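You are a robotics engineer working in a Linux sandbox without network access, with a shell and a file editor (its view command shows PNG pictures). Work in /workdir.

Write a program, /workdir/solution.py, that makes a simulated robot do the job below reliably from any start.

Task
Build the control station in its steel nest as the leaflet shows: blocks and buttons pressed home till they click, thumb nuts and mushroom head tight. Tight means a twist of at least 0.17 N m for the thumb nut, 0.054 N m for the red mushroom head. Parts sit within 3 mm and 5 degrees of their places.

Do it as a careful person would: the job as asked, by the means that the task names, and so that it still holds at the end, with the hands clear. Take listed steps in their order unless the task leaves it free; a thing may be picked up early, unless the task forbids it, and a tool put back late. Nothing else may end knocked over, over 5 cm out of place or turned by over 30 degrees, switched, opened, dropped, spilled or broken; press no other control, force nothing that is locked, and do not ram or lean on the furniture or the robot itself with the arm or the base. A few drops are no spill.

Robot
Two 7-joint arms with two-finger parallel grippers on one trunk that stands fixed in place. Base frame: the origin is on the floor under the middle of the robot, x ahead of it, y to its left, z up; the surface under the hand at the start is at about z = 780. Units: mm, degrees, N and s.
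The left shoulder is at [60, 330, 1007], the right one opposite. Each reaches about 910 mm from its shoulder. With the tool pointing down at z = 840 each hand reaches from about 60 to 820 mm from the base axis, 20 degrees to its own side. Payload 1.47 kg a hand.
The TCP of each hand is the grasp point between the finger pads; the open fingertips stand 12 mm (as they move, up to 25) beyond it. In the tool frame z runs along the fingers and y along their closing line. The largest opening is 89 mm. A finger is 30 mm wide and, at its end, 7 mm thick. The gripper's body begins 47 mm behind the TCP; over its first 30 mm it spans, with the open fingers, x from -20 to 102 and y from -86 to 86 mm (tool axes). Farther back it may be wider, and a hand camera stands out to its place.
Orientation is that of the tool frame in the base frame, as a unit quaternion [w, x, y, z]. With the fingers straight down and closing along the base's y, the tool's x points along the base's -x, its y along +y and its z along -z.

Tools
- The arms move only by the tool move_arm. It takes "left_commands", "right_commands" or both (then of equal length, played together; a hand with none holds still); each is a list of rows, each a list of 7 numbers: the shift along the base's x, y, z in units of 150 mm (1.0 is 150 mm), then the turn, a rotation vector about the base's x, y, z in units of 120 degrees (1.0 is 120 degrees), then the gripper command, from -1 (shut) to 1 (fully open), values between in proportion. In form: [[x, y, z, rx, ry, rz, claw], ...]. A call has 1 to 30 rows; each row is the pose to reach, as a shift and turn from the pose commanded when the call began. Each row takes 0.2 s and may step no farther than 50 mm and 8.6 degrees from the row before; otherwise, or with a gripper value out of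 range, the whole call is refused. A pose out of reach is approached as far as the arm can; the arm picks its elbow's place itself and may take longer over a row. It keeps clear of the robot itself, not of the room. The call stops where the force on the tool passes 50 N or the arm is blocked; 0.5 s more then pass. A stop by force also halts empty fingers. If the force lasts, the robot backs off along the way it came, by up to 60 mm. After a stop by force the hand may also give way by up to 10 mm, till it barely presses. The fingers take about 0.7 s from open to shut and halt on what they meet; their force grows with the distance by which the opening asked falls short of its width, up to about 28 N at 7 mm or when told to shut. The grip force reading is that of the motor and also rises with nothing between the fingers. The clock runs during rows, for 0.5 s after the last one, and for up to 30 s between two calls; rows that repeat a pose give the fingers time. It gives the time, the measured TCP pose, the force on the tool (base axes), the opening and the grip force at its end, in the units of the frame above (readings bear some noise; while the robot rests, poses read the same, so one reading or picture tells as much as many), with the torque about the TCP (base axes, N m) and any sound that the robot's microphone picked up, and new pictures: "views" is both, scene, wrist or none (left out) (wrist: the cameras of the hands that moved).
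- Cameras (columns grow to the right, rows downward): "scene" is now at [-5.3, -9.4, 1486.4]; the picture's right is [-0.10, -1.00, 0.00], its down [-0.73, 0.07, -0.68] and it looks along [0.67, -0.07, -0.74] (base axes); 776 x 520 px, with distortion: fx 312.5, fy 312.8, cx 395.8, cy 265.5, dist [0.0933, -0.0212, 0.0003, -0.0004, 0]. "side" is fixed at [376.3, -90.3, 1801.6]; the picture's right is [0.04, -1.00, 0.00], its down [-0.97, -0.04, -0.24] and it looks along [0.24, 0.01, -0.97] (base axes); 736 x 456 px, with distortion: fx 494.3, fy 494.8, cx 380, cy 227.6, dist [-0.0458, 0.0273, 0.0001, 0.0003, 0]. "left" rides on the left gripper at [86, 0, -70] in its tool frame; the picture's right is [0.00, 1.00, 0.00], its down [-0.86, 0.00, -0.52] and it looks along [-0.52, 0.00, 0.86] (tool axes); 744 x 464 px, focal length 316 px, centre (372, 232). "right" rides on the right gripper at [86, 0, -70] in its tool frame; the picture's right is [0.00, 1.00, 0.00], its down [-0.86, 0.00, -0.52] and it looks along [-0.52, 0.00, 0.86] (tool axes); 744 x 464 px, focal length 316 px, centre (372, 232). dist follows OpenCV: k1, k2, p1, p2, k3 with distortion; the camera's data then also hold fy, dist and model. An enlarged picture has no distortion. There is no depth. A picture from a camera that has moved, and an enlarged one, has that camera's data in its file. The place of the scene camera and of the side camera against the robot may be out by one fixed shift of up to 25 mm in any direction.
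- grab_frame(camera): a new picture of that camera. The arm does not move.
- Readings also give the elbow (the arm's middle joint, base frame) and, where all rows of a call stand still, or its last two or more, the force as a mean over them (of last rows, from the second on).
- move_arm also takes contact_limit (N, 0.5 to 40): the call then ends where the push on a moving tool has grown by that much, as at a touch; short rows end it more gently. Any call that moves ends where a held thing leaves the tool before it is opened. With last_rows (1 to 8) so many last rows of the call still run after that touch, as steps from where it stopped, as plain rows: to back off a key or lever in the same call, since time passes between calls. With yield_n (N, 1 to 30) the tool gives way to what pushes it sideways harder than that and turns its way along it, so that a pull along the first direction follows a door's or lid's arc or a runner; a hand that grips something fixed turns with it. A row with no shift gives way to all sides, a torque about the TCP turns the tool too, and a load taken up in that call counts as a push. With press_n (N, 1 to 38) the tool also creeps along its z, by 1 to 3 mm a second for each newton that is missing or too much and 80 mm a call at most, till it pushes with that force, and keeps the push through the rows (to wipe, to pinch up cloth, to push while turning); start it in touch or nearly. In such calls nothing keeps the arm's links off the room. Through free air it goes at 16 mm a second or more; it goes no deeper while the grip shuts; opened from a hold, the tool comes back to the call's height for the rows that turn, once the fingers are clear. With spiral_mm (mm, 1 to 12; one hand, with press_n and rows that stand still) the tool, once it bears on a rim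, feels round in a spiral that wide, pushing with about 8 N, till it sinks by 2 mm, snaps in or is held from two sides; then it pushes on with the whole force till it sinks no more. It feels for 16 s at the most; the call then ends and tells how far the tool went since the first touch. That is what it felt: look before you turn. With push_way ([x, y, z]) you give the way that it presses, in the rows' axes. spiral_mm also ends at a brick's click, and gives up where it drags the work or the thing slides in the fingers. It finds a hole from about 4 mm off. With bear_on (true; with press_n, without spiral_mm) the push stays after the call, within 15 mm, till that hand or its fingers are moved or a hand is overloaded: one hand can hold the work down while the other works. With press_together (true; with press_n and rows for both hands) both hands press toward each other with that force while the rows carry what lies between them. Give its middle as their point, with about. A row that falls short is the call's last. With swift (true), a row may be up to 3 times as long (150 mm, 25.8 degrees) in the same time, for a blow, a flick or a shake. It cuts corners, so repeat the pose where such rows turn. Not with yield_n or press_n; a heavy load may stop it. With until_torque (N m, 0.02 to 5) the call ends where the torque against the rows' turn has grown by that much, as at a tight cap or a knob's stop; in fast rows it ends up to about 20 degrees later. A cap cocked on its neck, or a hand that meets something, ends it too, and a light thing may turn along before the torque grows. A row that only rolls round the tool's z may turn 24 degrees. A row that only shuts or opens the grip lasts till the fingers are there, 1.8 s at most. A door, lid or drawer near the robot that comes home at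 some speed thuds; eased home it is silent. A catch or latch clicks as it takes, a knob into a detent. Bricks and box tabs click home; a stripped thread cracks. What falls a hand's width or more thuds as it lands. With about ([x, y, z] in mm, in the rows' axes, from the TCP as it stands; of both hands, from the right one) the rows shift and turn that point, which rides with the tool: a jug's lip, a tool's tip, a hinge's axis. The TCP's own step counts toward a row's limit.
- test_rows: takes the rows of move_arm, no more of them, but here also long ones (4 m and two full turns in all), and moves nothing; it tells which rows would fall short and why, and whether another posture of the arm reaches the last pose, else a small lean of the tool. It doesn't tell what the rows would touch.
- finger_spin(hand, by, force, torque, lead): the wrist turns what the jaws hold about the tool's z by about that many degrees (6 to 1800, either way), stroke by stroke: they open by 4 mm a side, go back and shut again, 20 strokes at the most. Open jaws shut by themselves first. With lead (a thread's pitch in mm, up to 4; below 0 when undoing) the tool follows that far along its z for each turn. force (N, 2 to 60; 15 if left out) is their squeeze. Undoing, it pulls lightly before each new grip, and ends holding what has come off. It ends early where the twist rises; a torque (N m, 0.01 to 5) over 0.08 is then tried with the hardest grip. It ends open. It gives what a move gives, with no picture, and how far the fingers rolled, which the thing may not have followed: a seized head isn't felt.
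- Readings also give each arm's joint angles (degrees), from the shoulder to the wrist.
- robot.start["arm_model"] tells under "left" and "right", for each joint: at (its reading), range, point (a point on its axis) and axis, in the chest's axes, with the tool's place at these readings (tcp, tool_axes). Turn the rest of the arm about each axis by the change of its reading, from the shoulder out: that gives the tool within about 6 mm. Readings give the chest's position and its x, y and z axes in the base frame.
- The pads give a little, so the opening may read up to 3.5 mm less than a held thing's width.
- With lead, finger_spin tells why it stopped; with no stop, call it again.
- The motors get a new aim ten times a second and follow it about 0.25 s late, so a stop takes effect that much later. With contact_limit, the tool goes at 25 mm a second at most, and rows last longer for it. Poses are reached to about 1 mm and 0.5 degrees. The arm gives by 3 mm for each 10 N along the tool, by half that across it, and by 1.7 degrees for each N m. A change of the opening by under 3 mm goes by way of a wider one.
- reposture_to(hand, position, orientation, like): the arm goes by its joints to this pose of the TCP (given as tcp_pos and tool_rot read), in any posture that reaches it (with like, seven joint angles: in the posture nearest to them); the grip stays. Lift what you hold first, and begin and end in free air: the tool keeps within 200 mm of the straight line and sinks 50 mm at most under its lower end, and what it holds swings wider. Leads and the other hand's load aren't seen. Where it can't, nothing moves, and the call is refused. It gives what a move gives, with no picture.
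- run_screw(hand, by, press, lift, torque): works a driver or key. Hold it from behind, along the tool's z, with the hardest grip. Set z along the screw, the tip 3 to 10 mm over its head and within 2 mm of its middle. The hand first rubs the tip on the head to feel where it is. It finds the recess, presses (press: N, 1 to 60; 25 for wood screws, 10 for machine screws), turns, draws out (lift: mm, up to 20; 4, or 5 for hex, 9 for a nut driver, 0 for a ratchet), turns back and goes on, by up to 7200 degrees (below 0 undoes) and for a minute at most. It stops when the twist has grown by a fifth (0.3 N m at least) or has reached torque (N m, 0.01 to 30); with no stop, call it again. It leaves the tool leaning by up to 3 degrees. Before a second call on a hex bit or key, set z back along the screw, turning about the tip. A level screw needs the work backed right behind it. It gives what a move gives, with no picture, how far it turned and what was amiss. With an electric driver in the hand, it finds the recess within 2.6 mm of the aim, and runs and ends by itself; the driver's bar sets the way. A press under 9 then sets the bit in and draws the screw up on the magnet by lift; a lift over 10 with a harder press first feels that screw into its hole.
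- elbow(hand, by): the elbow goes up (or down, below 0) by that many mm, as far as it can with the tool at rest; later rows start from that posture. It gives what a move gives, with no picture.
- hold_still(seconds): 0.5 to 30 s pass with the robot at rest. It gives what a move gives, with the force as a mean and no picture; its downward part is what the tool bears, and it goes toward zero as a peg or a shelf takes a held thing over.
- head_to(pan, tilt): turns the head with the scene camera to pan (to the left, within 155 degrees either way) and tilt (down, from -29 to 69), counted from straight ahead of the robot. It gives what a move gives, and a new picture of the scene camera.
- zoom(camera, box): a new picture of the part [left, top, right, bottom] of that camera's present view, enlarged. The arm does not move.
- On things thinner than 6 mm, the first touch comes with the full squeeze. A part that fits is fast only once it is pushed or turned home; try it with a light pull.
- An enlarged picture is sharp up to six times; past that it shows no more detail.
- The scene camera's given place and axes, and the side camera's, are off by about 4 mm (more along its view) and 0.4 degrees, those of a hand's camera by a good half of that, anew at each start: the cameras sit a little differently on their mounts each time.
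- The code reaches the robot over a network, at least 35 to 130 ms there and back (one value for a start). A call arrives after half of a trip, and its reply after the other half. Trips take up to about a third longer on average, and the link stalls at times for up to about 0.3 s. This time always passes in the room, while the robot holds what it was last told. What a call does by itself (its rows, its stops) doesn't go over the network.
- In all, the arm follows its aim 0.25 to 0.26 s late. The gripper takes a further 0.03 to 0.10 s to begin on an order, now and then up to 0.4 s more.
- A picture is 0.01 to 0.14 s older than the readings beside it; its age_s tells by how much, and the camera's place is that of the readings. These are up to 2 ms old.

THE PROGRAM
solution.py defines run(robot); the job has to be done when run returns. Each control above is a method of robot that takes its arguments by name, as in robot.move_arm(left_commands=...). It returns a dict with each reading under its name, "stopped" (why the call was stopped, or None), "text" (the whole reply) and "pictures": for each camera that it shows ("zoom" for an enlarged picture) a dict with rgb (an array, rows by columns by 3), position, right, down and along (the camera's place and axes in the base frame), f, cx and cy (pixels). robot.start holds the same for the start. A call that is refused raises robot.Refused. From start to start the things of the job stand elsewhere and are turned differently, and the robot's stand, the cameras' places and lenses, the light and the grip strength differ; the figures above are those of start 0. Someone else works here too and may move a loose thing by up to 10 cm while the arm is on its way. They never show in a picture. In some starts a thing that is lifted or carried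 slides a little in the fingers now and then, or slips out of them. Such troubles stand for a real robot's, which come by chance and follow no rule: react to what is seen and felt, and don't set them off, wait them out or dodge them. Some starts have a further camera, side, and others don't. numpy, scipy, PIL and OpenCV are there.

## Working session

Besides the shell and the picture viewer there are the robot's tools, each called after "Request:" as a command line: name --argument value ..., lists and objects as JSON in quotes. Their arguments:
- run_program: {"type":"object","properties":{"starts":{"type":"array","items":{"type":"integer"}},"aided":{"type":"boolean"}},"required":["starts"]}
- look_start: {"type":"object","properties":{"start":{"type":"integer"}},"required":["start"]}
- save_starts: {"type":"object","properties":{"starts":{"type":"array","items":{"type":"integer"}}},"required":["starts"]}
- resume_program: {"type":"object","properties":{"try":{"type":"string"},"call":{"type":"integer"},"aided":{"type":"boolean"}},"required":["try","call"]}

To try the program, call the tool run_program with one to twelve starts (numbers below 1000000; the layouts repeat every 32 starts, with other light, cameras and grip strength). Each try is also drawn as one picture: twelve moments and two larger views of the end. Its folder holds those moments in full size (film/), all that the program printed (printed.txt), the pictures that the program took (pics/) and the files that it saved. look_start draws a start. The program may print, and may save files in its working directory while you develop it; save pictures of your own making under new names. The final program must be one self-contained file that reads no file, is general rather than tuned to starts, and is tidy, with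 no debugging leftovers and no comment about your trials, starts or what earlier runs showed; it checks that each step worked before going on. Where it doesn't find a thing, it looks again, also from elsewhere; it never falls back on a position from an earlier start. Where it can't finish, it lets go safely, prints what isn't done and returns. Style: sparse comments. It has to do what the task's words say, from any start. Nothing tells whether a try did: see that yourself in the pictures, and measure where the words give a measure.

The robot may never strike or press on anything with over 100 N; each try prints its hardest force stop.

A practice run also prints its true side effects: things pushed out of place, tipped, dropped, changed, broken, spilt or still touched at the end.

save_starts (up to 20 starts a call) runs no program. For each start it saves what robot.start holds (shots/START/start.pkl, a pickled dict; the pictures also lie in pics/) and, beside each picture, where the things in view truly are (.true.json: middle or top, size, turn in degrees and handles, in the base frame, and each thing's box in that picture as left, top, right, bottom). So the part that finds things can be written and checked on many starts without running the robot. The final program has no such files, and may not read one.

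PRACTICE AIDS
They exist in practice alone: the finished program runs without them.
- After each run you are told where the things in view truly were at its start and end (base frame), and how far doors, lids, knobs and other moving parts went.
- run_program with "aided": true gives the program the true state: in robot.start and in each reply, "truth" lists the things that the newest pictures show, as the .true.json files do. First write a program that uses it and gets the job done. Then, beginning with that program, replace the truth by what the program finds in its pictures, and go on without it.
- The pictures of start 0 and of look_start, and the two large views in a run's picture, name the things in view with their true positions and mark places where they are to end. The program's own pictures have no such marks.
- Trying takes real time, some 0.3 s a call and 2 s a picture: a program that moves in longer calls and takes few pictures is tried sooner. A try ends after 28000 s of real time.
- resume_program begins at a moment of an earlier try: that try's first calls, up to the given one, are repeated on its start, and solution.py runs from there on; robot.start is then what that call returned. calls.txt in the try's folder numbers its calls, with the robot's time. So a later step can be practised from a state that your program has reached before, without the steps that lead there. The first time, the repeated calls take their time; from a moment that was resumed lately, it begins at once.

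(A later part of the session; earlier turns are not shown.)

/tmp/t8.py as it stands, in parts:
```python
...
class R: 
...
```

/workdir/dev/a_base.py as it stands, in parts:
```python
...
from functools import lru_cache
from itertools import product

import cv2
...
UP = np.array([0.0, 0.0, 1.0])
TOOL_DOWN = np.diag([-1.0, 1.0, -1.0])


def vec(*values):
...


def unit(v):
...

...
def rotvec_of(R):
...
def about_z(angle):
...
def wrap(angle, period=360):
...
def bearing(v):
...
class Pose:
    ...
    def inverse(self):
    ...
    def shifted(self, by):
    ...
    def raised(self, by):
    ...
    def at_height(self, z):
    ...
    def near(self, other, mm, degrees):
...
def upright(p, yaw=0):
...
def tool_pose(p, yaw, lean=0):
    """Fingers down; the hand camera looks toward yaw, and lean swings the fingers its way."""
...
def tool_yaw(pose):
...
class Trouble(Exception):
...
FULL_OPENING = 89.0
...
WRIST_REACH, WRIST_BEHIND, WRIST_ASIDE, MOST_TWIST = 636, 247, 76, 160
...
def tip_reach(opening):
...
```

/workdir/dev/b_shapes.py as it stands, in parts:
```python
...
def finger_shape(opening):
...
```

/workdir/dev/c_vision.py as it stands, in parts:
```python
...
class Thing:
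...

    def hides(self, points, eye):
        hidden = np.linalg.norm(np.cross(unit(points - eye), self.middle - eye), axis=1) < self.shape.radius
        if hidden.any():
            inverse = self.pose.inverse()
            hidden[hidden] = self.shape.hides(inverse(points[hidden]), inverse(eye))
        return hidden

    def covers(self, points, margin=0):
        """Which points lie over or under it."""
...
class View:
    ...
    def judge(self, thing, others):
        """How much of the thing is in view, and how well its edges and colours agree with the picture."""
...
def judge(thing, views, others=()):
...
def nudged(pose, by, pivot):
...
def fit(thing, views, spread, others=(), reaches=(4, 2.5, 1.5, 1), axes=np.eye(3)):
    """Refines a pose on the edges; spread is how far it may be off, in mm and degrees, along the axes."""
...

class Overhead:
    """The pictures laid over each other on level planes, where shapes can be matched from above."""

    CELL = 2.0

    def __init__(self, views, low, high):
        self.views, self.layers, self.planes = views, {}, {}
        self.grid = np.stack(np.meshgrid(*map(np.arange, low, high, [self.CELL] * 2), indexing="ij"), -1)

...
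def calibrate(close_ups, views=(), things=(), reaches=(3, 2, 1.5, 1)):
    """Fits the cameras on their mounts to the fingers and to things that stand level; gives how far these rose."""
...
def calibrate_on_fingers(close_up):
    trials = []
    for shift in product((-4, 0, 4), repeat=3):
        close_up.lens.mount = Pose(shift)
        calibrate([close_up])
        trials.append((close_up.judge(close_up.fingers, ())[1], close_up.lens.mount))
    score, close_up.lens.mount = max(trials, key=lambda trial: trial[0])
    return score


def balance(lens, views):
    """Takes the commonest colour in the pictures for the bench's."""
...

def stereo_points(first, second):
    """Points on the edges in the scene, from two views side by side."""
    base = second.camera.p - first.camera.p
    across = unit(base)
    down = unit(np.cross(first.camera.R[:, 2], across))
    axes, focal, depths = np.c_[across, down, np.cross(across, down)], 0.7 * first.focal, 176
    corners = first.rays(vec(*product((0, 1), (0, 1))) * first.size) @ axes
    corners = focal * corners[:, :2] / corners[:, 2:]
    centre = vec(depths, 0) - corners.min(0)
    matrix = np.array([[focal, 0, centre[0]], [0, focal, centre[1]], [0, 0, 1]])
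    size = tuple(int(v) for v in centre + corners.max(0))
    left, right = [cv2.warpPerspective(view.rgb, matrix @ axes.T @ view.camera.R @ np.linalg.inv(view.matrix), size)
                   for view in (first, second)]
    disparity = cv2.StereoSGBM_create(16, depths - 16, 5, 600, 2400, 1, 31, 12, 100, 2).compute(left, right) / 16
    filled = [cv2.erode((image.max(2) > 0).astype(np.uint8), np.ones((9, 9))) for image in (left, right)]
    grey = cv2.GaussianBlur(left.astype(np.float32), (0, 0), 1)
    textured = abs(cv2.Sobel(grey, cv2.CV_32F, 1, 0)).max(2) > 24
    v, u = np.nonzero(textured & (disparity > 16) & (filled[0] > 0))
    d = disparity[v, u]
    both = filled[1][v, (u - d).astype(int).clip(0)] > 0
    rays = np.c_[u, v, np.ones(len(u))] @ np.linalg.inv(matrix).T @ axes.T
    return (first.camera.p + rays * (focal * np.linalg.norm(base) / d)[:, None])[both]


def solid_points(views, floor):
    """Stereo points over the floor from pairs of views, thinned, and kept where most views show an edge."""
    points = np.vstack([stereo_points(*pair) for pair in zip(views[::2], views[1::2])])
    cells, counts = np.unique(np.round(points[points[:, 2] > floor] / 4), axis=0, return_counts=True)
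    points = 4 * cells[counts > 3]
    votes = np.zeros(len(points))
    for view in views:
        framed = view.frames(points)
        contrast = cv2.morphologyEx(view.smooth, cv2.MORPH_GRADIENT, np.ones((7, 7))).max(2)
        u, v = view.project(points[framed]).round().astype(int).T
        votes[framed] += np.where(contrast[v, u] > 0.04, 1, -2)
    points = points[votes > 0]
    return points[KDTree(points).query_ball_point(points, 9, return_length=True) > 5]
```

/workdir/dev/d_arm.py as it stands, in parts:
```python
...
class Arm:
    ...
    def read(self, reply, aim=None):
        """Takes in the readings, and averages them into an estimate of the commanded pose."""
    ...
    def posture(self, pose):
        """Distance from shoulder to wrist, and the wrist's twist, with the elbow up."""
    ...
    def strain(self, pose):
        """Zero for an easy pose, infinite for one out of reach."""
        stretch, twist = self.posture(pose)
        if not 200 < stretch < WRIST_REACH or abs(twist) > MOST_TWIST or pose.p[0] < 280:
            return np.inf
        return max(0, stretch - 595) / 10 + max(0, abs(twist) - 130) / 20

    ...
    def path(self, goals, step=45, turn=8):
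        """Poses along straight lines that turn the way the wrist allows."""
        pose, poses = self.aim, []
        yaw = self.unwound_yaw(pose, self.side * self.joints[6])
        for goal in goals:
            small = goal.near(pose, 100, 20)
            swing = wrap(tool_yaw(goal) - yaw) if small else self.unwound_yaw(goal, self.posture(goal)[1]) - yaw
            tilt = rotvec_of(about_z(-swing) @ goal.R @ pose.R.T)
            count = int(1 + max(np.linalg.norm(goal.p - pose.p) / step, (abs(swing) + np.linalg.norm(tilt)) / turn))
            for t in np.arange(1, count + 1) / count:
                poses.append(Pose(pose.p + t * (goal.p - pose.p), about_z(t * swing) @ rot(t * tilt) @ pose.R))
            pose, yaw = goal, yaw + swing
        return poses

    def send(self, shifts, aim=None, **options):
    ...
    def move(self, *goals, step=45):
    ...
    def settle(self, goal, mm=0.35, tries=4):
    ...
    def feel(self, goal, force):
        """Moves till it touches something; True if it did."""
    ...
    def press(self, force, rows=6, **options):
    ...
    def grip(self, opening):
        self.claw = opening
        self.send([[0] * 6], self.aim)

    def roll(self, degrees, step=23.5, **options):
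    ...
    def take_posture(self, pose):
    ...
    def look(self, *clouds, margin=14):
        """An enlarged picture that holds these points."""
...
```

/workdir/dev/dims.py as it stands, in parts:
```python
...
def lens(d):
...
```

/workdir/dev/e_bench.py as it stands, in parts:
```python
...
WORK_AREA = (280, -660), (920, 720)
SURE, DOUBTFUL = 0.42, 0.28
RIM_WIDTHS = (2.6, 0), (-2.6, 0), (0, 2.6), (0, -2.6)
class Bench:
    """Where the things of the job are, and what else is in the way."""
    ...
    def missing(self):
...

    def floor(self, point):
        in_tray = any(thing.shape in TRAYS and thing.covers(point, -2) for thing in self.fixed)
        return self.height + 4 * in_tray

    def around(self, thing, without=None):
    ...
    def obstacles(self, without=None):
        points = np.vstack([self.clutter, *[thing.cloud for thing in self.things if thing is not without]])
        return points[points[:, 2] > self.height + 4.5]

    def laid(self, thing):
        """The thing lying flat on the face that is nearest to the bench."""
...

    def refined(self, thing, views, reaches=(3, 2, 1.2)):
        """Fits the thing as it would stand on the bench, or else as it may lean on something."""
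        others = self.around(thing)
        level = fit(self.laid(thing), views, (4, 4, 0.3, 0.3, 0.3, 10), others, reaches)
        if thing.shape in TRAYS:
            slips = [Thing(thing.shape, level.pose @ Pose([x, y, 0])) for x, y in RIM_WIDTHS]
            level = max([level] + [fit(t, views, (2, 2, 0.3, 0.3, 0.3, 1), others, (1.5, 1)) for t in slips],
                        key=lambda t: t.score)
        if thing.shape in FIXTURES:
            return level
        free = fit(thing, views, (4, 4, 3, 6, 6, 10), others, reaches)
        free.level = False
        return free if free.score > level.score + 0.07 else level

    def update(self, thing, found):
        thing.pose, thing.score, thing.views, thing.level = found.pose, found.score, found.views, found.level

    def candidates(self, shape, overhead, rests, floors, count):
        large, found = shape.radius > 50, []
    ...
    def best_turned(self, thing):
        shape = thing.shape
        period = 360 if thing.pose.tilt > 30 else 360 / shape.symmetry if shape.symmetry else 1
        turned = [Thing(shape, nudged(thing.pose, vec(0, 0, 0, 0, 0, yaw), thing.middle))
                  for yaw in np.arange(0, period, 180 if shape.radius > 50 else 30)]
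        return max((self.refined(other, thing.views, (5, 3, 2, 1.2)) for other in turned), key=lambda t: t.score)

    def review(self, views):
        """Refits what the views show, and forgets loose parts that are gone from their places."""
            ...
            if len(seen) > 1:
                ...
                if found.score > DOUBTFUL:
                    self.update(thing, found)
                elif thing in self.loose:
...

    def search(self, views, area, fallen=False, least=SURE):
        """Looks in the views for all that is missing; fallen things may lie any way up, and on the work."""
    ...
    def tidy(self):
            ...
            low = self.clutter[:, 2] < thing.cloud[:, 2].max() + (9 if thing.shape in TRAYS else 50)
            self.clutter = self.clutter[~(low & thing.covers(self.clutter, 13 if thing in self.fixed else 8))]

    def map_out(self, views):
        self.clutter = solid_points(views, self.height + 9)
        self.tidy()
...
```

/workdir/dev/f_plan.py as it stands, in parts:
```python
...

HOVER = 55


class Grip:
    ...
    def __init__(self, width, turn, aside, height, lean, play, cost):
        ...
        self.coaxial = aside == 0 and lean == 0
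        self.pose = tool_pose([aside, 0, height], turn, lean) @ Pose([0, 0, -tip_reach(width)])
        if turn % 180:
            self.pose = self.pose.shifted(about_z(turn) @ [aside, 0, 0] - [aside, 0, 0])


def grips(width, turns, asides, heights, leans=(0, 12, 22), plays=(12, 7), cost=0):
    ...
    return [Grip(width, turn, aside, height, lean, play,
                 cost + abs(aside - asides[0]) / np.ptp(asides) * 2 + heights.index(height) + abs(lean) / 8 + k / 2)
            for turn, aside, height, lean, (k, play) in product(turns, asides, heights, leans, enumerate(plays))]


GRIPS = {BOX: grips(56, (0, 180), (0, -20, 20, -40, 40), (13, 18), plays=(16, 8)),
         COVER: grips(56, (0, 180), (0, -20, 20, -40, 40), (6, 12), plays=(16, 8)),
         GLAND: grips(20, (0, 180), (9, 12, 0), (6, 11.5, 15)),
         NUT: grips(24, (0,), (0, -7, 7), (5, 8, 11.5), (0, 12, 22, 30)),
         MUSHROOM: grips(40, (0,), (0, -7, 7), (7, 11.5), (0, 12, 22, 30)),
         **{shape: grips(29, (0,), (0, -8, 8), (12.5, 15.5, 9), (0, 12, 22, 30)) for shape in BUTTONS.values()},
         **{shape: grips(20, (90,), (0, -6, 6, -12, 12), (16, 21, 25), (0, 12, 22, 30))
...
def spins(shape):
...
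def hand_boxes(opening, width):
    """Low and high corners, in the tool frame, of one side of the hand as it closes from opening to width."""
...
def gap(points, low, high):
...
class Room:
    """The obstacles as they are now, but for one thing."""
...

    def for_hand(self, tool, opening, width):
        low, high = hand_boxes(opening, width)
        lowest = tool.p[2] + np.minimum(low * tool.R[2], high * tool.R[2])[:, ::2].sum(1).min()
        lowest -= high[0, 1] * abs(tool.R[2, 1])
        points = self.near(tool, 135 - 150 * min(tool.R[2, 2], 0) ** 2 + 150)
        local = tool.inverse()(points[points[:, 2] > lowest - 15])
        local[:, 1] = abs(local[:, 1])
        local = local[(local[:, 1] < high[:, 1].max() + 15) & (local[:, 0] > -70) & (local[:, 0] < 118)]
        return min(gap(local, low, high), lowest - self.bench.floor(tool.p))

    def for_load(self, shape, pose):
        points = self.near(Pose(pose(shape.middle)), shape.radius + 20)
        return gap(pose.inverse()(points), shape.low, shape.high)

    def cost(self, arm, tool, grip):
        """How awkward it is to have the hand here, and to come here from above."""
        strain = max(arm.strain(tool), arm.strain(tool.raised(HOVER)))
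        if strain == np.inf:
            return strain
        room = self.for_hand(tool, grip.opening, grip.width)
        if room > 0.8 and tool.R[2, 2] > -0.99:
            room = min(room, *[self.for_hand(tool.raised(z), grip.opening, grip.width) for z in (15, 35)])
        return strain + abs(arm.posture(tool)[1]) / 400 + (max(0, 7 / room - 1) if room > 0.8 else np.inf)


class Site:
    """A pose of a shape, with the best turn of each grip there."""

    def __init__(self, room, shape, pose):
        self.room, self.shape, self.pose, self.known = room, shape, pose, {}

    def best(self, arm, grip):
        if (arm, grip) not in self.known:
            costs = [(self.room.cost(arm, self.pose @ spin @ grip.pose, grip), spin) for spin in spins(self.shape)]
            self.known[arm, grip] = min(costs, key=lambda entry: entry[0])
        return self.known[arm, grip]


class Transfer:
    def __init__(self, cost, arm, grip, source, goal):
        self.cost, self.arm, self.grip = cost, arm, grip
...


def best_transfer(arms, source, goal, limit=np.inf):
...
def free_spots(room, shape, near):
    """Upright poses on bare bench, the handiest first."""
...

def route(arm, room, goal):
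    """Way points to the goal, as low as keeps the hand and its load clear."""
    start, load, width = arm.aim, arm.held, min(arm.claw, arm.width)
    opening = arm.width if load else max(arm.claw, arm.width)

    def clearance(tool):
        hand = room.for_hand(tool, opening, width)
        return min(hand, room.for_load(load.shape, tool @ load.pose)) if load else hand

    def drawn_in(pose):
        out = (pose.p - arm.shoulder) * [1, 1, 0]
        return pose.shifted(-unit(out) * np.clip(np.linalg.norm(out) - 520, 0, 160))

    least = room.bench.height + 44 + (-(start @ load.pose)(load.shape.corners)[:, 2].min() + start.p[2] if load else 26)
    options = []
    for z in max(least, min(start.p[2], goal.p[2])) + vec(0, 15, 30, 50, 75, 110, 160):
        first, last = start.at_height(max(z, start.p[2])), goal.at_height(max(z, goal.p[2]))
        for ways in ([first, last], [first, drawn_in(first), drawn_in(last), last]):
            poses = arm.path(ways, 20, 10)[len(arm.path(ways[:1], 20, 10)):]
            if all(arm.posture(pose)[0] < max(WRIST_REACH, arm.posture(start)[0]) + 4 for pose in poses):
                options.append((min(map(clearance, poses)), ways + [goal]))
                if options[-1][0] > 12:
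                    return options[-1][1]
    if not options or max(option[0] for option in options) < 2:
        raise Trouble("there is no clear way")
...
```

View /tmp/m.png

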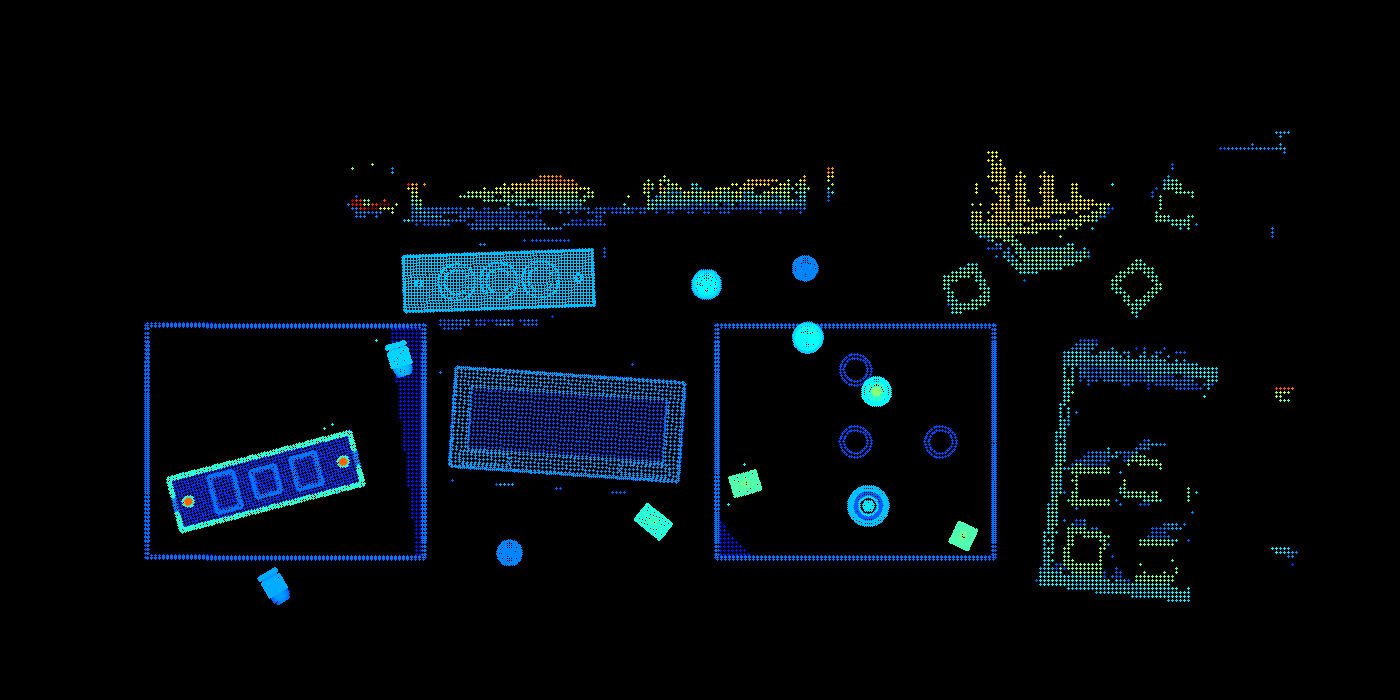

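```bash
cd /workdir; python3 - <<'E'
s=open('/workdir/dev/e_bench.py').read()
s=s.replace("self.height + 4.5]","self.height + 5.5]").replace("solid_points(views, self.height + 9)","solid_points(views, self.height + 15)")
s=s.replace("thing.covers(self.clutter, 13 if thing in self.fixed else 8))","thing.covers(self.clutter, 13 if thing.shape.radius > 50 else 8))")
old=s[s.index("    def refined("):s.index("    def update(")]
new='''    def refined(self, thing, views, reaches=(3, 2, 1.2)):
        """Fits the thing as it would stand on the bench, or else as it may lean on something."""
        others = self.around(thing)
        level = fit(self.laid(thing), views, (4, 4, 0.1, 0.1, 0.1, 10), others, reaches)
        if thing.shape in TRAYS:
            slips = [Thing(thing.shape, level.pose @ Pose([x, y, 0])) for x, y in RIM_WIDTHS]
            return best([level] + [fit(slip, views, (2, 2, 0.1, 0.1, 0.1, 1), others, (1.5, 1)) for slip in slips])
        return plainer(level, fit(thing, views, (4, 4, 3, 6, 6, 10), others, reaches))

'''
s=s.replace(old,new)
s=s.replace('''        return max((self.refined(other, thing.views, (5, 3, 2, 1.2)) for other in turned), key=lambda t: t.score)''','''        return best(self.refined(other, thing.views, (5, 3, 2, 1.2)) for other in turned)''')
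s=s.replace('''    def update(self, thing, found):
        thing.pose, thing.score, thing.views, thing.level = found.pose, found.score, found.views, found.level

''','').replace("self.update(thing, found)","thing.adopt(found)")
s=s.replace('''    def floor(self, point):''','''    def placed(self, shape):
        return next(thing for thing in self.fixed + self.built if thing.shape is shape)

    def floor(self, point):''')
open('/workdir/dev/e_bench.py','w').write(s)

s=open('/workdir/dev/c_vision.py').read()
s=s.replace('''    def hides(self, points, eye):
        hidden = np.linalg''','''    def adopt(self, other):
        self.pose, self.score, self.views, self.level = other.pose, other.score, other.views, other.level

    def hides(self, points, eye):
        hidden = np.linalg''')
s=s.replace('''class Overhead:''','''def best(things):
    return max(things, key=lambda thing: thing.score)


def plainer(level, free):
    """The fit with fewer liberties, unless the other is clearly better."""
    free.level = False
    return free if free.score > level.score + 0.07 else level


class Overhead:''')
open('/workdir/dev/c_vision.py','w').write(s)

s=open('/workdir/dev/f_plan.py').read()
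s=s.replace('''        self.pose = tool_pose([aside, 0, height], turn, lean) @ Pose([0, 0, -tip_reach(width)])
        if turn % 180:
            self.pose = self.pose.shifted(about_z(turn) @ [aside, 0, 0] - [aside, 0, 0])
''','''        self.pose = tool_pose(about_z(turn % 180) @ [aside, 0, height], turn, lean) @ Pose([0, 0, -tip_reach(width)])
''')
s=s.replace("heights.index(height) + abs(lean) / 8","1.5 * heights.index(height) + lean / 8").replace("(12.5, 15.5, 9)","(13.5, 16, 9)")
old=s[s.index("    def for_hand("):s.index("class Transfer")]
new='''    def for_hand(self, tool, opening, width):
        low, high = hand_boxes(opening, width)
        rise = np.minimum(low * tool.R[2], high * tool.R[2])
        lowest = tool.p[2] + (rise[:, 0] + rise[:, 2] - high[:, 1] * abs(tool.R[2, 1])).min()
        points = self.near(tool, 135 + 150 * np.hypot(*tool.R[2, :2]))
        local = tool.inverse()(points[points[:, 2] > lowest - 15])
        local[:, 1] = abs(local[:, 1])
        slim = (local[:, 0] < 30) & (local[:, 0] > -30) & (local[:, 1] < high[0, 1] + 25)
        return min(gap(local[slim | (local[:, 2] < -15)], low, high), lowest - self.bench.floor(tool.p), 15)

    def for_load(self, shape, pose):
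        points = self.near(Pose(pose(shape.middle)), shape.radius + 20)
        return gap(pose.inverse()(points), shape.low, shape.high)

    def for_arm(self, arm, tool):
        if arm.held:
            return min(self.for_hand(tool, arm.width, arm.width), self.for_load(arm.held.shape, tool @ arm.held.pose))
        return self.for_hand(tool, max(arm.claw, arm.width), min(arm.claw, arm.width))

    def lifted(self, arm, tool):
        return next((tool.raised(z) for z in range(0, 200, 10) if self.for_arm(arm, tool.raised(z)) > 8), tool)

    def crowding(self, tool, grip):
        """How tight it is for the hand here, and on its way down."""
        room = self.for_hand(tool, grip.opening, grip.width)
        if room > LEAST_GAP and tool.R[2, 2] > -0.99:
            room = min(room, *[self.for_hand(tool.raised(z), grip.opening, grip.width) for z in (15, 35)])
        return max(0, 6 / room - 1) if room > LEAST_GAP else np.inf


def effort(arm, tool):
    return max(arm.strain(tool), arm.strain(tool.raised(HOVER)))


class Site:
    """A pose of a shape, with the best spin of each grip there."""

    def __init__(self, room, shape, pose):
        self.room, self.shape, self.pose, self.known = room, shape, pose, {}

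    def best(self, arm, grip):
        if (arm, grip) not in self.known:
            tools = [(self.pose @ spin @ grip.pose, spin) for spin in spins(self.shape)]
            found = np.inf, None
            for cost, tool, spin in sorted(((effort(arm, tool), tool, spin) for tool, spin in tools), key=first):
                if cost < found[0] - 0.3:
                    found = min(found, (cost + self.room.crowding(tool, grip), spin), key=first)
            self.known[arm, grip] = found
        return self.known[arm, grip]


'''
s=s.replace(old,new).replace("HOVER = 55\n","HOVER, LEAST_GAP = 55, 0.8\n")
s=s[:s.index("def route(")]+'''def route(arm, room, goal):
    """Way points to the goal, as low as keeps the hand and its load clear."""
    start = arm.aim

    def drawn_in(pose):
        out = (pose.p - arm.shoulder) * [1, 1, 0]
        return pose.shifted(-unit(out) * np.clip(np.linalg.norm(out) - 520, 0, 160))

    hanging = start.p[2] - (start @ arm.held.pose)(arm.held.shape.cloud)[:, 2].min() if arm.held else 26
    reach = max(WRIST_REACH, arm.posture(start)[0], arm.posture(goal)[0]) + 4
    options = []
    for z in max(room.bench.height + 44 + hanging, min(start.p[2], goal.p[2])) + vec(0, 15, 30, 50, 75, 110, 160):
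        up, over = start.at_height(max(z, start.p[2])), goal.at_height(max(z, goal.p[2]))
        for ways in ([up, over], [up, drawn_in(up), drawn_in(over), over]):
            poses = arm.path(ways, 20, 10)[len(arm.path([up], 20, 10)) - 1:]
            if all(arm.posture(pose)[0] < reach for pose in poses):
                options.append((min(room.for_arm(arm, pose) for pose in poses), ways + [goal]))
                if options[-1][0] > 12:
                    return options[-1][1]
    gap_left, ways = max(options, key=first, default=(0, None))
    if gap_left < LEAST_GAP:
        raise Trouble("there is no clear way")
    return ways
'''
open('/workdir/dev/f_plan.py','w').write(s)

s=open('/workdir/dev/a_base.py').read()
s=s.replace("from itertools import product\n","from itertools import islice, product\nfrom operator import itemgetter\n").replace("TOOL_DOWN = np.diag([-1.0, 1.0, -1.0])\n","TOOL_DOWN = np.diag([-1.0, 1.0, -1.0])\nfirst = itemgetter(0)\n")
open('/workdir/dev/a_base.py','w').write(s)
s=open('/workdir/dev/c_vision.py').read()
s=s.replace("def stereo_points(first, second):","def stereo_points(one, other):")
a=s.index("def stereo_points"); b=s.index("def solid_points")
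s=s[:a]+s[a:b].replace("first","one").replace("second","other")+s[b:]
s=s.replace("key=lambda trial: trial[0]","key=first")
open('/workdir/dev/c_vision.py','w').write(s)
s=open('/workdir/dev/d_arm.py').read()
s=s.replace("return max(0, stretch - 595) / 10 + max(0, abs(twist) - 130) / 20","return max(0, stretch - 600) / 15 + max(0, abs(twist) - 130) / 20 + abs(twist) / 400")
s=s.replace("self.send([[0] * 6], self.aim)","self.send([[0] * 6] * 2, self.aim)")
s=s.replace('''        for goal in goals:
            small''','''        for goal in goals:
            if poses and goal.near(pose, 0.1, 0.1):
                continue
            small''')
open('/workdir/dev/d_arm.py','w').write(s)
E
cat > dev/g_task.py <<'E'


# ---------------------------------------------------------------- the job

class Step:
    """A part's seat on its base; it meets the base at entry over that seat, and a thread begins at thread."""

    def __init__(self, shape, base, offset, entry, hover=42, push=8, click=False, thread=0, pitch=0, torque=0):
        self.shape, self.base, self.offset, self.entry, self.hover = shape, base, offset, entry, hover
        self.push, self.click, self.thread, self.pitch, self.torque = push, click, thread, pitch, torque
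        self.part = None

    def seat(self, bench):
        return bench.placed(self.base).pose @ self.offset


def leaflet():
    return [Step(BOX, NEST, Pose([0, 0, 10]), 8),
            *[Step(BLOCKS[colour], BOX, Pose([x, 0, 4]), 7, push=15, click=True) for colour, x in PLACES.items()],
            *[Step(GLAND, BOX, about_end @ Pose([104.5, 0, 10]), 20) for about_end in spins(BLOCKS[RED])],
            Step(COVER, BOX, Pose([0, 0, 30]), 17, hover=48),
            *[Step(NUT, COVER, Pose([x, 0, 22]), 14, thread=6, pitch=1, torque=0.26) for x in STUDS],
            *[Step(BUTTONS[colour], COVER, Pose([x, 0, 12]), 10, push=14, click=True) for colour, x in PLACES.items()],
            Step(MUSHROOM, BUTTONS[RED], Pose([0, 0, 28]), 10, thread=5, pitch=1.25, torque=0.11)]


SURVEY_BOX = 140, 0, 604, 289
STATIONS = [((560, 480, 320), -90, 0), ((560, 300, 320), -90, 0), ((530, 130, 320), -90, 0), ((470, 130, 260), 15, -20),
            ((530, 150, 320), 90, 0), ((560, 350, 320), 90, 0), ((480, 380, 260), 45, -20)]
FEEL_AROUND = np.r_[[[0, 0, 0]], rim(1, 0.5)[::2], 2 * rim(1, 0.5)[1::2]]


class Builder:
    def __init__(self, robot):
        self.arms = [Arm(robot, "left"), Arm(robot, "right")]
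        self.bench, self.steps = Bench(), leaflet()
        self.last_seen = {}

    # ---- getting about

    def park(self, arm):
        if not arm.pose.near(arm.rest, 10, 10):
            arm.move(*route(arm, Room(self.bench), arm.rest))

    def go(self, arm, goal):
        for other in self.arms:
            if other is not arm:
                self.park(other)
        room = Room(self.bench)
        arm.move(*route(arm, room, room.lifted(arm, goal)))

    # ---- finding things

    def stereo_views(self, arm, pose):
        views = []
        for side in (-1, 1):
            self.go(arm, pose.shifted(side * about_z(tool_yaw(pose)) @ [14, 26, 0]))
            views.append(arm.view(SURVEY_BOX))
        return views

    def survey(self, shift=(0, 0, 0)):
        views = []
        for arm in self.arms:
            arm.claw = FULL_OPENING
            for (x, y, z), yaw, lean in STATIONS:
                place = vec(x, y * arm.side, self.bench.height + z) + shift
                views += self.stereo_views(arm, tool_pose(place, yaw * arm.side, lean))
        return views

    def finger_close_up(self, arm):
        for yaw in (-50, 50, -90):
            self.go(arm, tool_pose([430, 250 * arm.side, self.bench.height + 150], yaw * arm.side))
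            view = arm.look(arm.pose(vec(*product((-15, 15), (-59, 59), (-22, 14)))), margin=18)
            view.fingers = Thing(finger_shape(FULL_OPENING), view.tool)
            if calibrate_on_fingers(view) > 0.75:
                return view
        raise Trouble("the hand camera does not show its fingers clearly")

    def get_ready(self):
        bench = self.bench
        for arm in self.arms:
            arm.grip(FULL_OPENING)
            arm.take_posture(arm.rest)
        close_ups = [self.finger_close_up(arm) for arm in self.arms]
        views = self.survey()
        for arm in self.arms:
            balance(arm.lens, [view for view in views if view.lens is arm.lens])
        bench.search(views, WORK_AREA)
        for rough, reaches in ((True, (6, 4, 3, 2, 1.5)), (False, (2, 1.5, 1))):
            level = [bench.laid(thing) for thing in bench.things
                     if thing.shape not in TRAYS and (rough or thing.level)]
            bench.height += calibrate(close_ups, views, level, reaches)
            bench.review(views)
        bench.search(views, WORK_AREA)
        bench.map_out(views)

    def look_around(self, point):
        arm = min(self.arms, key=lambda arm: np.linalg.norm(point - arm.shoulder))
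        out = (point - arm.shoulder) * [1, 1, 0]
        place = arm.shoulder + unit(out) * np.clip(np.linalg.norm(out) - 30, 350, 580)
        arm.claw, views = FULL_OPENING, []
        for turn in (-60, 60):
            views += self.stereo_views(arm, tool_pose([*place[:2], self.bench.height + 250], bearing(out) + turn))
        return views

    def find(self, shape):
        """Looks near where it last was, then over the whole bench, then from other places."""
        bench = self.bench
        for round_ in range(4):
            if any(thing.shape is shape for thing in bench.loose + bench.fixed):
                return
            if round_ == 0 and shape in self.last_seen:
                point = self.last_seen.pop(shape)
                views, area = self.look_around(point), (point[:2] - 170, point[:2] + 170)
            elif 0 < round_ < 3:
                views, area = self.survey((-40 * (round_ - 1), 0, -30 * (round_ - 1))), WORK_AREA
            else:
                continue
            bench.review(views)
            bench.search(views, area)
            if not any(thing.shape is shape for thing in bench.loose + bench.fixed):
                bench.search(views, area, fallen=True)
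        raise Trouble("it was not found")

    def confirm(self, arm, part):
        view = arm.look(part.cloud, margin=25)
        for views in [[view] + part.views[:4]] * (not part.level) + [[view]]:
            found = self.bench.refined(part, views)
            if judge(found, [view], self.bench.around(part)) > SURE:
                return part.adopt(found)
        self.bench.loose.remove(part)
        self.last_seen[part.shape] = part.middle
        raise Trouble("it is no longer where it was")

    def sight_base(self, view, step, load):
        base = self.bench.placed(step.base)
        found = fit(base, [view], (2, 2, 0.05, 0.05, 0.05, 1), self.bench.around(base) + [load], (4, 2.5, 1.5, 1, 0.7))
        if found.score > DOUBTFUL:
            moved = found.pose @ base.pose.inverse()
            for thing in self.bench.built if base in self.bench.built and base.shape.symmetry else [base]:
                thing.pose = moved @ thing.pose

    # ---- handling

    def sight_load(self, arm, view, fresh=False):
        """Updates where the part sits in the fingers; True if it had shifted."""
        load, axes = Thing(arm.held.shape, view.tool @ arm.held.pose), about_z(tool_yaw(view.tool))
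        level = fit(load, [view], (1.5, 1, 0.05, 0.05, 0.05, 1), (), (2.5, 1.5, 1, 0.7), axes)
        found = level
        if fresh or not level.pose.near(load.pose, 0.5, 1) or level.score < arm.held.score - 0.12:
            starts = [nudged(load.pose, np.r_[0, 0, -drop, turn * axes[:, 1]], view.tool.p + 15 * view.tool.R[:, 2])
                      for drop, turn in product((0, 4), (0, -10, 10))]
            free = best(fit(Thing(load.shape, start), [view], (3, 0.5, 3, 1, 8, 1), (), axes=axes) for start in starts)
            found = plainer(level, free) if fresh else best([level, free])
        if found.score < DOUBTFUL:
            raise Trouble("it sits badly in the fingers")
        arm.held.pose, arm.held.score = view.tool.inverse() @ found.pose, found.score
        return not found.pose.near(load.pose, 0.4, 1)

    def pick(self, part, transfer):
        arm, grip = transfer.arm, transfer.grip
        arm.claw = grip.opening
        self.go(arm, (part.pose @ transfer.pick_spin @ grip.pose).raised(HOVER))
        self.confirm(arm, part)
        pose = part.pose @ transfer.pick_spin
        tool = pose @ grip.pose
        if effort(arm, tool) + Room(self.bench, part).crowding(tool, grip) == np.inf:
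            raise Trouble("there is no room for this grip")
        arm.move(tool.raised(HOVER - 10))
        if arm.feel(tool, 4) and not arm.pose.near(tool, 2, 3):
            self.bench.loose.remove(part)
            self.last_seen[part.shape] = part.middle
            raise Trouble("something is in the way of the fingers")
        arm.grip(0)
        self.bench.loose.remove(part)
        self.last_seen[part.shape] = part.middle
        if abs(arm.width - grip.width + 1) > 3.5:
            raise Trouble("the fingers missed it")
        arm.held = Thing(part.shape, arm.pose.inverse() @ pose)
        try:
            self.sight_load(arm, arm.look(part.cloud), fresh=True)
        except Trouble:
            arm.held = None
            raise
        arm.move(arm.aim.raised(25), step=12)

    def let_go(self, arm, opening):
        part = Thing(arm.held.shape, arm.pose @ arm.held.pose)
        arm.held = None
        arm.grip(opening)
        return part

    def put_down(self, arm, pose, opening):
        self.go(arm, pose.raised(HOVER) @ arm.held.pose.inverse())
        self.sight_load(arm, arm.look((arm.pose @ arm.held.pose)(arm.held.shape.cloud)))
        tool = pose @ arm.held.pose.inverse()
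        if arm.feel(tool.raised(-4), 3) and arm.pose.p[2] > tool.p[2] + 4:
            self.bench.clutter = np.r_[self.bench.clutter, (arm.pose @ arm.held.pose)(arm.held.shape.corners[::2])]
            raise Trouble("the spot is taken")
        self.bench.loose.append(self.bench.laid(self.let_go(arm, opening)))
        arm.move(arm.aim.raised(HOVER), step=20)

    def plan(self, step):
        """The next move of a part: to its seat, or to a spot from where it can get there."""
        shape, routes = step.shape, []
        for part in [thing for thing in self.bench.loose if thing.shape is shape]:
            room = Room(self.bench, part)
            source, goal = Site(room, shape, part.pose), Site(room, shape, step.seat(self.bench).raised(step.thread))
            direct = best_transfer(self.arms, source, goal, 14)
            routes += [(direct.cost, part, direct, True)] if direct else []
            if not direct or direct.cost > 9:
                for spot in islice(free_spots(room, shape, (part.pose.p + goal.pose.p) / 2), 24):
                    stop = Site(room, shape, spot)
                    onward = best_transfer(self.arms, stop, goal, 12)
                    there = onward and best_transfer(self.arms, source, stop, 20)
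                    if there:
                        routes.append((5 + max(there.cost, onward.cost), part, there, False))
                        break
        if not routes:
            raise Trouble("no hand can get hold of it")
        return min(routes, key=first)[1:]

    # ---- assembling

    def enter(self, arm, step, transfer):
        """Brings the held part over its seat and lowers it in with a light push."""
        def tool(height):
            return (step.seat(self.bench) @ transfer.goal_spin).raised(height) @ arm.held.pose.inverse()

        def load():
            return Thing(step.shape, arm.pose @ arm.held.pose)

        large = step.shape.radius > 50
        for offsets in (FEEL_AROUND[:1], FEEL_AROUND[:7], FEEL_AROUND):
            over = tool(step.hover)
            self.go(arm, min((over @ Pose([0, y * large, 0]) for y in (-70, 70)), key=arm.strain))
            window = self.bench.placed(step.base).cloud
            window = window[np.linalg.norm(window - step.seat(self.bench).p, axis=1) < step.shape.radius + 35]
            view = arm.look(load().cloud, window)
            self.sight_load(arm, view)
            self.sight_base(view, step, load())
            if effort(arm, tool(step.thread)) + Room(self.bench).crowding(tool(step.thread), transfer.grip) == np.inf:
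                raise Trouble("it cannot be put in with this hold")
            arm.move(tool(step.hover))
            for offset in offsets:
                arm.settle(tool(step.entry + 3).shifted(offset))
                if not offset.any() and self.sight_load(arm, arm.look(load().cloud)):
                    arm.settle(tool(step.entry + 3))
                arm.press(3, rows=5 + int(step.entry - step.thread) // 3)
                if load().pose.p[2] - step.seat(self.bench).p[2] < step.entry - 2.8:
                    return
                arm.move(arm.aim.raised(4), step=20)
        raise Trouble("it does not go in")

    def verify(self, arm, part, step, height=0):
        """Checks in a picture that the part is at its seat; if it is not, it counts as loose."""
        arm.move(arm.aim.raised(45), step=20)
        view = arm.look(part.cloud, margin=40)
        self.sight_base(view, step, part)
        seat = step.seat(self.bench).raised(height)
        expected = Thing(step.shape, min((seat @ spin for spin in spins(step.shape)),
                                         key=lambda pose: np.linalg.norm(pose.R - part.pose.R)))
        found = fit(expected, [view], (1, 1, 0.3, 0.3, 0.3, 1), self.bench.around(expected), (2.5, 1.5, 1))
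        if found.score < DOUBTFUL or not found.pose.near(expected.pose, 3 if step.base is NEST else 1.8, 4):
            self.last_seen[part.shape] = part.middle
            raise Trouble("it is not in its place")
        return found

    def screw(self, arm, step, grip):
        """Turns the part down its thread stroke by stroke, and the last bit gently."""
        def tool(twist):
            place = step.seat(self.bench).raised(height).p
            return upright(place, twist + 180 + bearing(place - arm.shoulder)) @ grip.pose

        height, opening = step.thread, grip.width + 9
        for _ in range(int(step.thread / step.pitch * 360 / 290) + 5):
            arm.grip(opening)
            arm.roll(arm.side * arm.joints[6] - 145)
            arm.settle(tool(145).raised(-0.5), 0.6, 2)
            arm.grip(0)
            if abs(arm.width - grip.width) > 4:
                raise Trouble("it has come off its thread")
            start = arm.joints[6]
            arm.roll(290, until_torque=0.45 * step.torque)
            height = max(0, height - abs(arm.joints[6] - start) / 360 * step.pitch)
            if arm.stopped:
                break
        else:
            raise Trouble("the thread does not take")
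        arm.grip(opening)
        arm.roll(arm.side * arm.joints[6] - 60)
        arm.settle(tool(60), 0.6, 2)
        arm.grip(0)
        for _ in range(60):
            arm.roll(2.5)
            if arm.torque @ arm.pose.R[:, 2] < -step.torque:
                break
        arm.grip(opening)

    def install(self, arm, step, transfer):
        clicks = arm.clicks
        self.enter(arm, step, transfer)
        if not step.thread:
            arm.press(step.push, rows=8)
            if step.click and arm.clicks == clicks:
                arm.press(step.push + 10, rows=8)
        part = self.let_go(arm, transfer.grip.opening)
        if step.thread:
            part = self.verify(arm, part, step, step.thread)
            grip = next(grip for grip in GRIPS[step.shape] if grip.coaxial)
            arm = min(self.arms, key=lambda other: other.posture(part.pose @ grip.pose)[0] + 25 * (other is not arm))
            arm.claw = grip.opening
            tool = upright(part.pose.p, 145 + 180 + bearing(part.pose.p - arm.shoulder)) @ grip.pose
            self.go(arm, tool.raised(30))
            arm.feel(tool, 4)
            self.screw(arm, step, grip)
        step.part = self.verify(arm, part, step)
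        self.bench.built.append(step.part)

    def recover(self):
        for arm in self.arms:
            if arm.held and arm.width < 10:
                self.last_seen[arm.held.shape], arm.held = (arm.pose @ arm.held.pose).p, None
            if arm.held:
                arm.move(arm.aim.raised(30), step=20)
                room, shape = Room(self.bench), arm.held.shape
                poses = (spot @ spin for spot in free_spots(room, shape, arm.pose.p) for spin in spins(shape))
                pose = next(pose for pose in poses if effort(arm, pose @ arm.held.pose.inverse()) < 2)
                self.put_down(arm, pose, arm.width + 12)
            elif arm.pose.p[2] < self.bench.height + 120:
                arm.grip(max(arm.claw, arm.width + 6))
                arm.move(arm.aim.raised(50), step=20)

    def carry_out(self, step):
        for _ in range(10):
            try:
                self.recover_if_needed()
                self.find(step.shape)
                part, transfer, direct = self.plan(step)
                self.pick(part, transfer)
                if direct:
                    return self.install(transfer.arm, step, transfer)
                self.put_down(transfer.arm, transfer.goal, transfer.grip.opening)
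            except Trouble as trouble:
                print(f"{step.shape.name}: {trouble}")
                self.troubled = True
        raise Trouble("too many tries")

    troubled = False

    def recover_if_needed(self):
        if self.troubled:
            self.recover()
            self.troubled = False


def run(robot):
    builder = Builder(robot)
    try:
        builder.get_ready()
        builder.find(NEST)
        for step in builder.steps:
            builder.carry_out(step)
    except Trouble as trouble:
        print("Stopped:", trouble)
    for arm in builder.arms:
        builder.park(arm)
    left = [step.shape.name for step in builder.steps if step.part is None]
    print("Not done: " + ", ".join(left) if left else "The control station is built.")
E
cat > dev/z_debug.py <<'E'


# ======== debug hooks (development only)
import pickle, time, traceback, functools
np.set_printoptions(suppress=True, linewidth=200, precision=2)
NAMES={'steel nest':NEST,'station box':BOX,'station cover':COVER,'cable gland':GLAND,'thumb nut':NUT,'red mushroom head':MUSHROOM,'green contact block':BLOCKS[GREEN],'blue lamp block':BLOCKS[BLUE],'red contact block':BLOCKS[RED],'green run button':BUTTONS[GREEN],'blue pilot lens':BUTTONS[BLUE],'stop actuator':BUTTONS[RED],'housing tray':TRAYS[0],'button tray':TRAYS[1]}
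class D: clock=0; n=0; truth=[]; log=[]; calls=0; out=None; t0=time.time(); views=[]
def say(*a):
    if D.out is None: D.out=open('log.txt','w')
    print('[%4.0f c%d]'%(D.clock,D.calls),*a,file=D.out,flush=True)
class Spy:
    def __init__(s,r): s.r=r; s.start=r.start; s.Refused=r.Refused
    def __getattr__(s,name):
        def f(**k):
            D.calls+=1
            r=getattr(s.r,name)(**k); D.clock=r.get('clock',D.clock)
            if name=='zoom': D.truth=r.get('truth') or []
            else:
                x=[l for l in r['text'].split('\n') if not l.startswith(('left','right','chest','head','clock'))]
                if x: say('   >',name,[l[:150] for l in x])
            return r
        return f
def truth_of(shape,pose,T):
    c=pose(shape.middle); tt=[t for t in T if NAMES.get(t['name']) is shape]
    if not tt: return 'no truth'
    t=min(tt,key=lambda t:np.linalg.norm(c-t['centre']))
    return 'err xy %s foot %.1f yaw %.1f tilt %.1f/%s'%((c-t['centre'])[:2].round(1),pose(shape.cloud)[:,2].min()-t['foot_top_z'][0],wrap(pose.yaw-t['yaw'],360/shape.symmetry) if shape.symmetry else 0,pose.tilt,t.get('tilt'))
def hook(cls,name):
    def deco(g):
        f=getattr(cls,name)
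        setattr(cls,name,lambda *a,**k:g(f,*a,**k)); return g
    return deco
@hook(Arm,'view')
def _(f,arm,box):
    v=f(arm,box); D.n+=1; v.n=D.n; v.truth=D.truth; v.marks=[]
    D.log.append(dict(n=D.n,jpg=cv2.imencode('.jpg',v.rgb[...,::-1],[1,93])[1].tobytes(),given=(v.given.p,v.given.R),f=v.focal,centre=v.centre,hand=arm.name,w=arm.width,truth=D.truth,marks=v.marks,clock=D.clock,tcp=arm.pose.p))
    return v
def mark(view,tag,thing):
    view.marks.append((tag,thing.shape.name,thing.pose.p,thing.pose.R))
    say(' ',tag,'#%d'%view.n,thing.shape.name,'sc %.2f'%thing.score,thing.pose.p.round(1),truth_of(thing.shape,thing.pose,view.truth))
@hook(Builder,'get_ready')
def _(f,b):
    f(b); T=[t for e in D.log for t in e['truth']]
    say('height %.2f'%b.bench.height,'missing',[s.name for s in b.bench.missing()],'clutter',len(b.bench.clutter),[(a.lens.mount.p,rotvec_of(a.lens.mount.R)) for a in b.arms],'real %.0f'%(time.time()-D.t0))
    for t in b.bench.things: say('  ',t.shape.name,'%.2f'%t.score,t.level,t.pose.p.round(),round(t.pose.yaw),truth_of(t.shape,t.pose,T))
    D.bench=([(t.shape.name,t.pose.p,t.pose.R) for t in b.bench.things],b.bench.clutter,b.bench.bare,b.bench.height)
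@hook(Builder,'plan')
def _(f,b,step):
    part,t,direct=r=f(b,step); g=t.grip
    say('PLAN',step.shape.name,part.pose.p.round(),'direct' if direct else 'relay to %s'%t.goal.p.round(),t.arm.name,'cost %.1f'%t.cost,'w',g.width,'op',g.opening,(g.pose@Pose([0,0,tip_reach(g.width)])).p.round(1),'lean %.0f'%(180-g.pose.tilt),'real %.0f'%(time.time()-D.t0)); return r
@hook(Arm,'look')
def _(f,arm,*a,**k):
    D.view=f(arm,*a,**k); return D.view
@hook(Builder,'confirm')
def _(f,b,arm,part):
    try: f(b,arm,part)
    finally: mark(D.view,'confirm' if part.level else 'confirm(free)',part)
@hook(Builder,'sight_load')
def _(f,b,arm,view,fresh=False):
    r=None
    try: r=f(b,arm,view,fresh); return r
    finally:
        t=Thing(arm.held.shape,view.tool@arm.held.pose); t.score=arm.held.score; mark(view,'load',t); say('      inhand',arm.held.pose.p,rotvec_of((about_z(-tool_yaw(view.tool))@t.pose.R)@about_z(tool_yaw(view.tool)-t.pose.yaw))[:2],'w',arm.width,'shifted' if r else '')
@hook(Builder,'sight_base')
def _(f,b,view,step,load):
    base=b.bench.placed(step.base); p=base.pose; f(b,view,step,load); base.score=judge(base,[view],b.bench.around(base)+[load]); mark(view,'base',base); say('      moved',base.pose.p-p.p,round(wrap(base.pose.yaw-p.yaw),2))
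@hook(Builder,'verify')
def _(f,b,arm,part,step,height=0):
    r=part
    try: r=f(b,arm,part,step,height); return r
    finally: mark(D.view,'verify' if r is not part else 'verify FAILED',r); say('      off seat',r.pose.p-step.seat(b.bench).p)
@hook(Builder,'enter')
def _(f,b,arm,step,t):
    D.seat=lambda:step.seat(b.bench); return f(b,arm,step,t)
@hook(Arm,'press')
def _(f,arm,force,*a,**k):
    o=lambda:((arm.pose@arm.held.pose).p-D.seat().p).round(1) if arm.held else arm.pose.p
    o0=o(); f(arm,force,*a,**k); say('  press',force,o0,'->',o(),'F',arm.force,'w',arm.width)
@hook(Arm,'settle')
def _(f,arm,goal,*a,**k):
    c=D.calls; f(arm,goal,*a,**k); say('  settle',D.calls-c,(arm.pose.p-goal.p).round(1),rotvec_of(arm.pose.R@goal.R.T).round(1))
@hook(Arm,'feel')
def _(f,arm,goal,*a,**k):
    r=f(arm,goal,*a,**k); say('  feel',r,(arm.pose.p-goal.p).round(1),'j',arm.joints,'posture',np.round(arm.posture(arm.pose))); return r
@hook(Arm,'roll')
def _(f,arm,deg,*a,**k):
    j=arm.joints[6]; f(arm,deg,*a,**k)
    if arm.claw==0: say('  roll %.0f did %.1f'%(deg,arm.side*(j-arm.joints[6])),arm.pose.p,'T',arm.torque,'F',arm.force,'w',arm.width)
@hook(Arm,'move')
def _(f,arm,*goals,**k):
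    f(arm,*goals,**k)
    if not arm.pose.near(goals[-1],2.5,1.5): say('  MOVE OFF',arm.name,arm.pose.p-goals[-1].p,goals[-1].p,arm.joints)
_init=Trouble.__init__
def _ti(s,*a): _init(s,*a); say('TROUBLE',*a)
Trouble.__init__=_ti
@hook(Bench,'search')
def _(f,b,views,area,*a,**k):
    before=list(b.things); t0=time.time(); f(b,views,area,*a,**k)
    if len(before)>8:
        T=[t for v in views for t in v.truth]; say('search',a,k,'%.0fs'%(time.time()-t0),'views',[v.n for v in views][::3],'missing',[s.name for s in b.missing()])
        for t in b.things:
            if t not in before: say('   found',t.shape.name,'%.2f'%t.score,t.pose.p.round(),truth_of(t.shape,t.pose,T))
_binit=Builder.__init__
def _bi(s,r): _binit(s,r); D.b=s
Builder.__init__=_bi
_run=run
def run(robot):
    try: _run(Spy(robot))
    except Exception: say(traceback.format_exc()); print(traceback.format_exc()[-600:])
    say('END real %.0f'%(time.time()-D.t0))
    pickle.dump((D.log,{a.name:(a.lens.mount.p,a.lens.mount.R,a.lens.gain) for a in D.b.arms},getattr(D,'bench',None)),open('views.pkl','wb'))
E
cat > dev/make.sh <<'E'
cd /workdir; cat dev/[a-g]_*.py > dev/clean.py; if [ "$1" = clean ]; then cp dev/clean.py solution.py; else cat dev/clean.py dev/z_debug.py $1 > solution.py; fi; python3 -c "import solution" && wc -l solution.py
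E
sh dev/make.sh; python3 /tmp/t8.py 2>&1 | head -30; python3 -m pyflakes dev/clean.py
```

```text
1673 solution.py
/tmp/bench_010_start3.pkl [575.51 132.81 780.23] -94
  box                  [519. 434. 784.] left c0.6(g0.0) w56 op72 p[ 0.  0. 13.] lean 0 0.1s
  green contact block  [516. -45. 784.] left c0.8(g0.5) w20 op27 p[ 0.  0. 16.] lean 0 0.1s
  blue lamp block      [ 464. -263.  784.] right c3.0(g0.5) w20 op27 p[ 0.  0. 16.] lean 0 0.7s
  red contact block    [478.  47. 780.] right c1.0(g0.5) w20 op27 p[ 0.  0. 16.] lean 0 0.2s
  gland                [641. 300. 784.] left c4.2(g3.5) w20 op32 p[12.  0. 15.] lean 0 0.3s
  gland                [413. 425. 780.] left c0.8(g0.5) w20 op32 p[12.  0.  6.] lean 0 0.0s
  cover                [719. 201. 780.] left c2.7(g1.0) w56 op64 p[-20.   0.   6.] lean 0 0.3s
  thumb nut            [447. 190. 780.] left c0.3(g0.0) w24 op36 p[0. 0. 5.] lean 0 0.0s
  thumb nut            [ 732. -105.  780.] right c3.3(g3.0) w24 op36 p[0. 0. 8.] lean 12 1.1s
  run button           [ 664. -109.  784.] left c4.3(g3.0) w29 op41 p[ 0.  0. 16.] lean 12 7.8s
  pilot lens           [716.  -7. 780.] right c4.7(g3.0) w29 op41 p[ 0.  0. 16.] lean 12 6.1s
  stop actuator        [ 608. -176.  784.] right c1.4(g0.0) w29 op41 p[ 0.   0.  13.5] lean 0 0.5s
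  mushroom head        [ 494. -168.  784.] left c0.0(g0.0) w40 op52 p[0. 0. 7.] lean 0 0.0s
/tmp/bench_011_start0.pkl [690.45 -20.21 779.21] -91
  box                  [578. 257. 783.] left c5.5(g3.0) w56 op72 p[ 0.  0. 18.] lean 12 1.5s
  green contact block  [ 624. -319.  783.] right c2.9(g2.0) w20 op27 p[ 0.  0. 16.] lean 12 0.3s
  blue lamp block      [ 736. -413.  783.] right c3.3(g2.0) w20 op27 p[ 0.  0. 16.] lean 12 0.4s
  red contact block    [ 692. -241.  783.] right c2.4(g0.5) w20 op27 p[ 0.  0. 16.] lean 0 0.4s
  gland                [734. 328. 783.] RELAY 6 [570.    50.   779.16]: left c4.5(g3.0) w20 op32 p[ 9.  0. 15.] lean 0 / right c0.9(g0.5) w20 op32 p[12.  0.  6.] lean 0 1.3s
  gland                [543. -26. 779.] left c2.2(g1.0) w20 op27 p[12.  0.  6.] lean 0 0.5s
  cover                [668. 263. 783.] left c5.8(g3.0) w56 op72 p[ 0.  0. 12.] lean 12 1.4s
  thumb nut            [554. -71. 779.] left c2.6(g0.0) w24 op36 p[0. 0. 5.] lean 0 3.3s
  thumb nut            [ 680. -181.  783.] right c2.2(g1.0) w24 op36 p[7. 0. 5.] lean 0 0.9s
  run button           [ 563. -416.  783.] right c5.6(g3.0) w29 op41 p[ 0.  0. 16.] lean 12 3.6s
  pilot lens           [ 832. -235.  779.] right c11.1(g4.8) w29 op36 p[ 0.  0. 16.] lean 22 5.5s
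  stop actuator        [ 749. -211.  783.] right c4.2(g3.0) w29 op41 p[ 0.  0. 16.] lean 12 2.8s
  mushroom head        [ 731. -359.  783.] right c2.2(g1.5) w40 op52 p[0. 0. 7.] lean 12 0.4s
/tmp/bench_011_start1.pkl [572.38  28.6  779.84] -88
  box                  [490. 314. 783.] left c1.1(g0.5) w56 op64 p[ 0.  0. 13.] lean 0 0.1s
python3.13: No module named pyflakes
```

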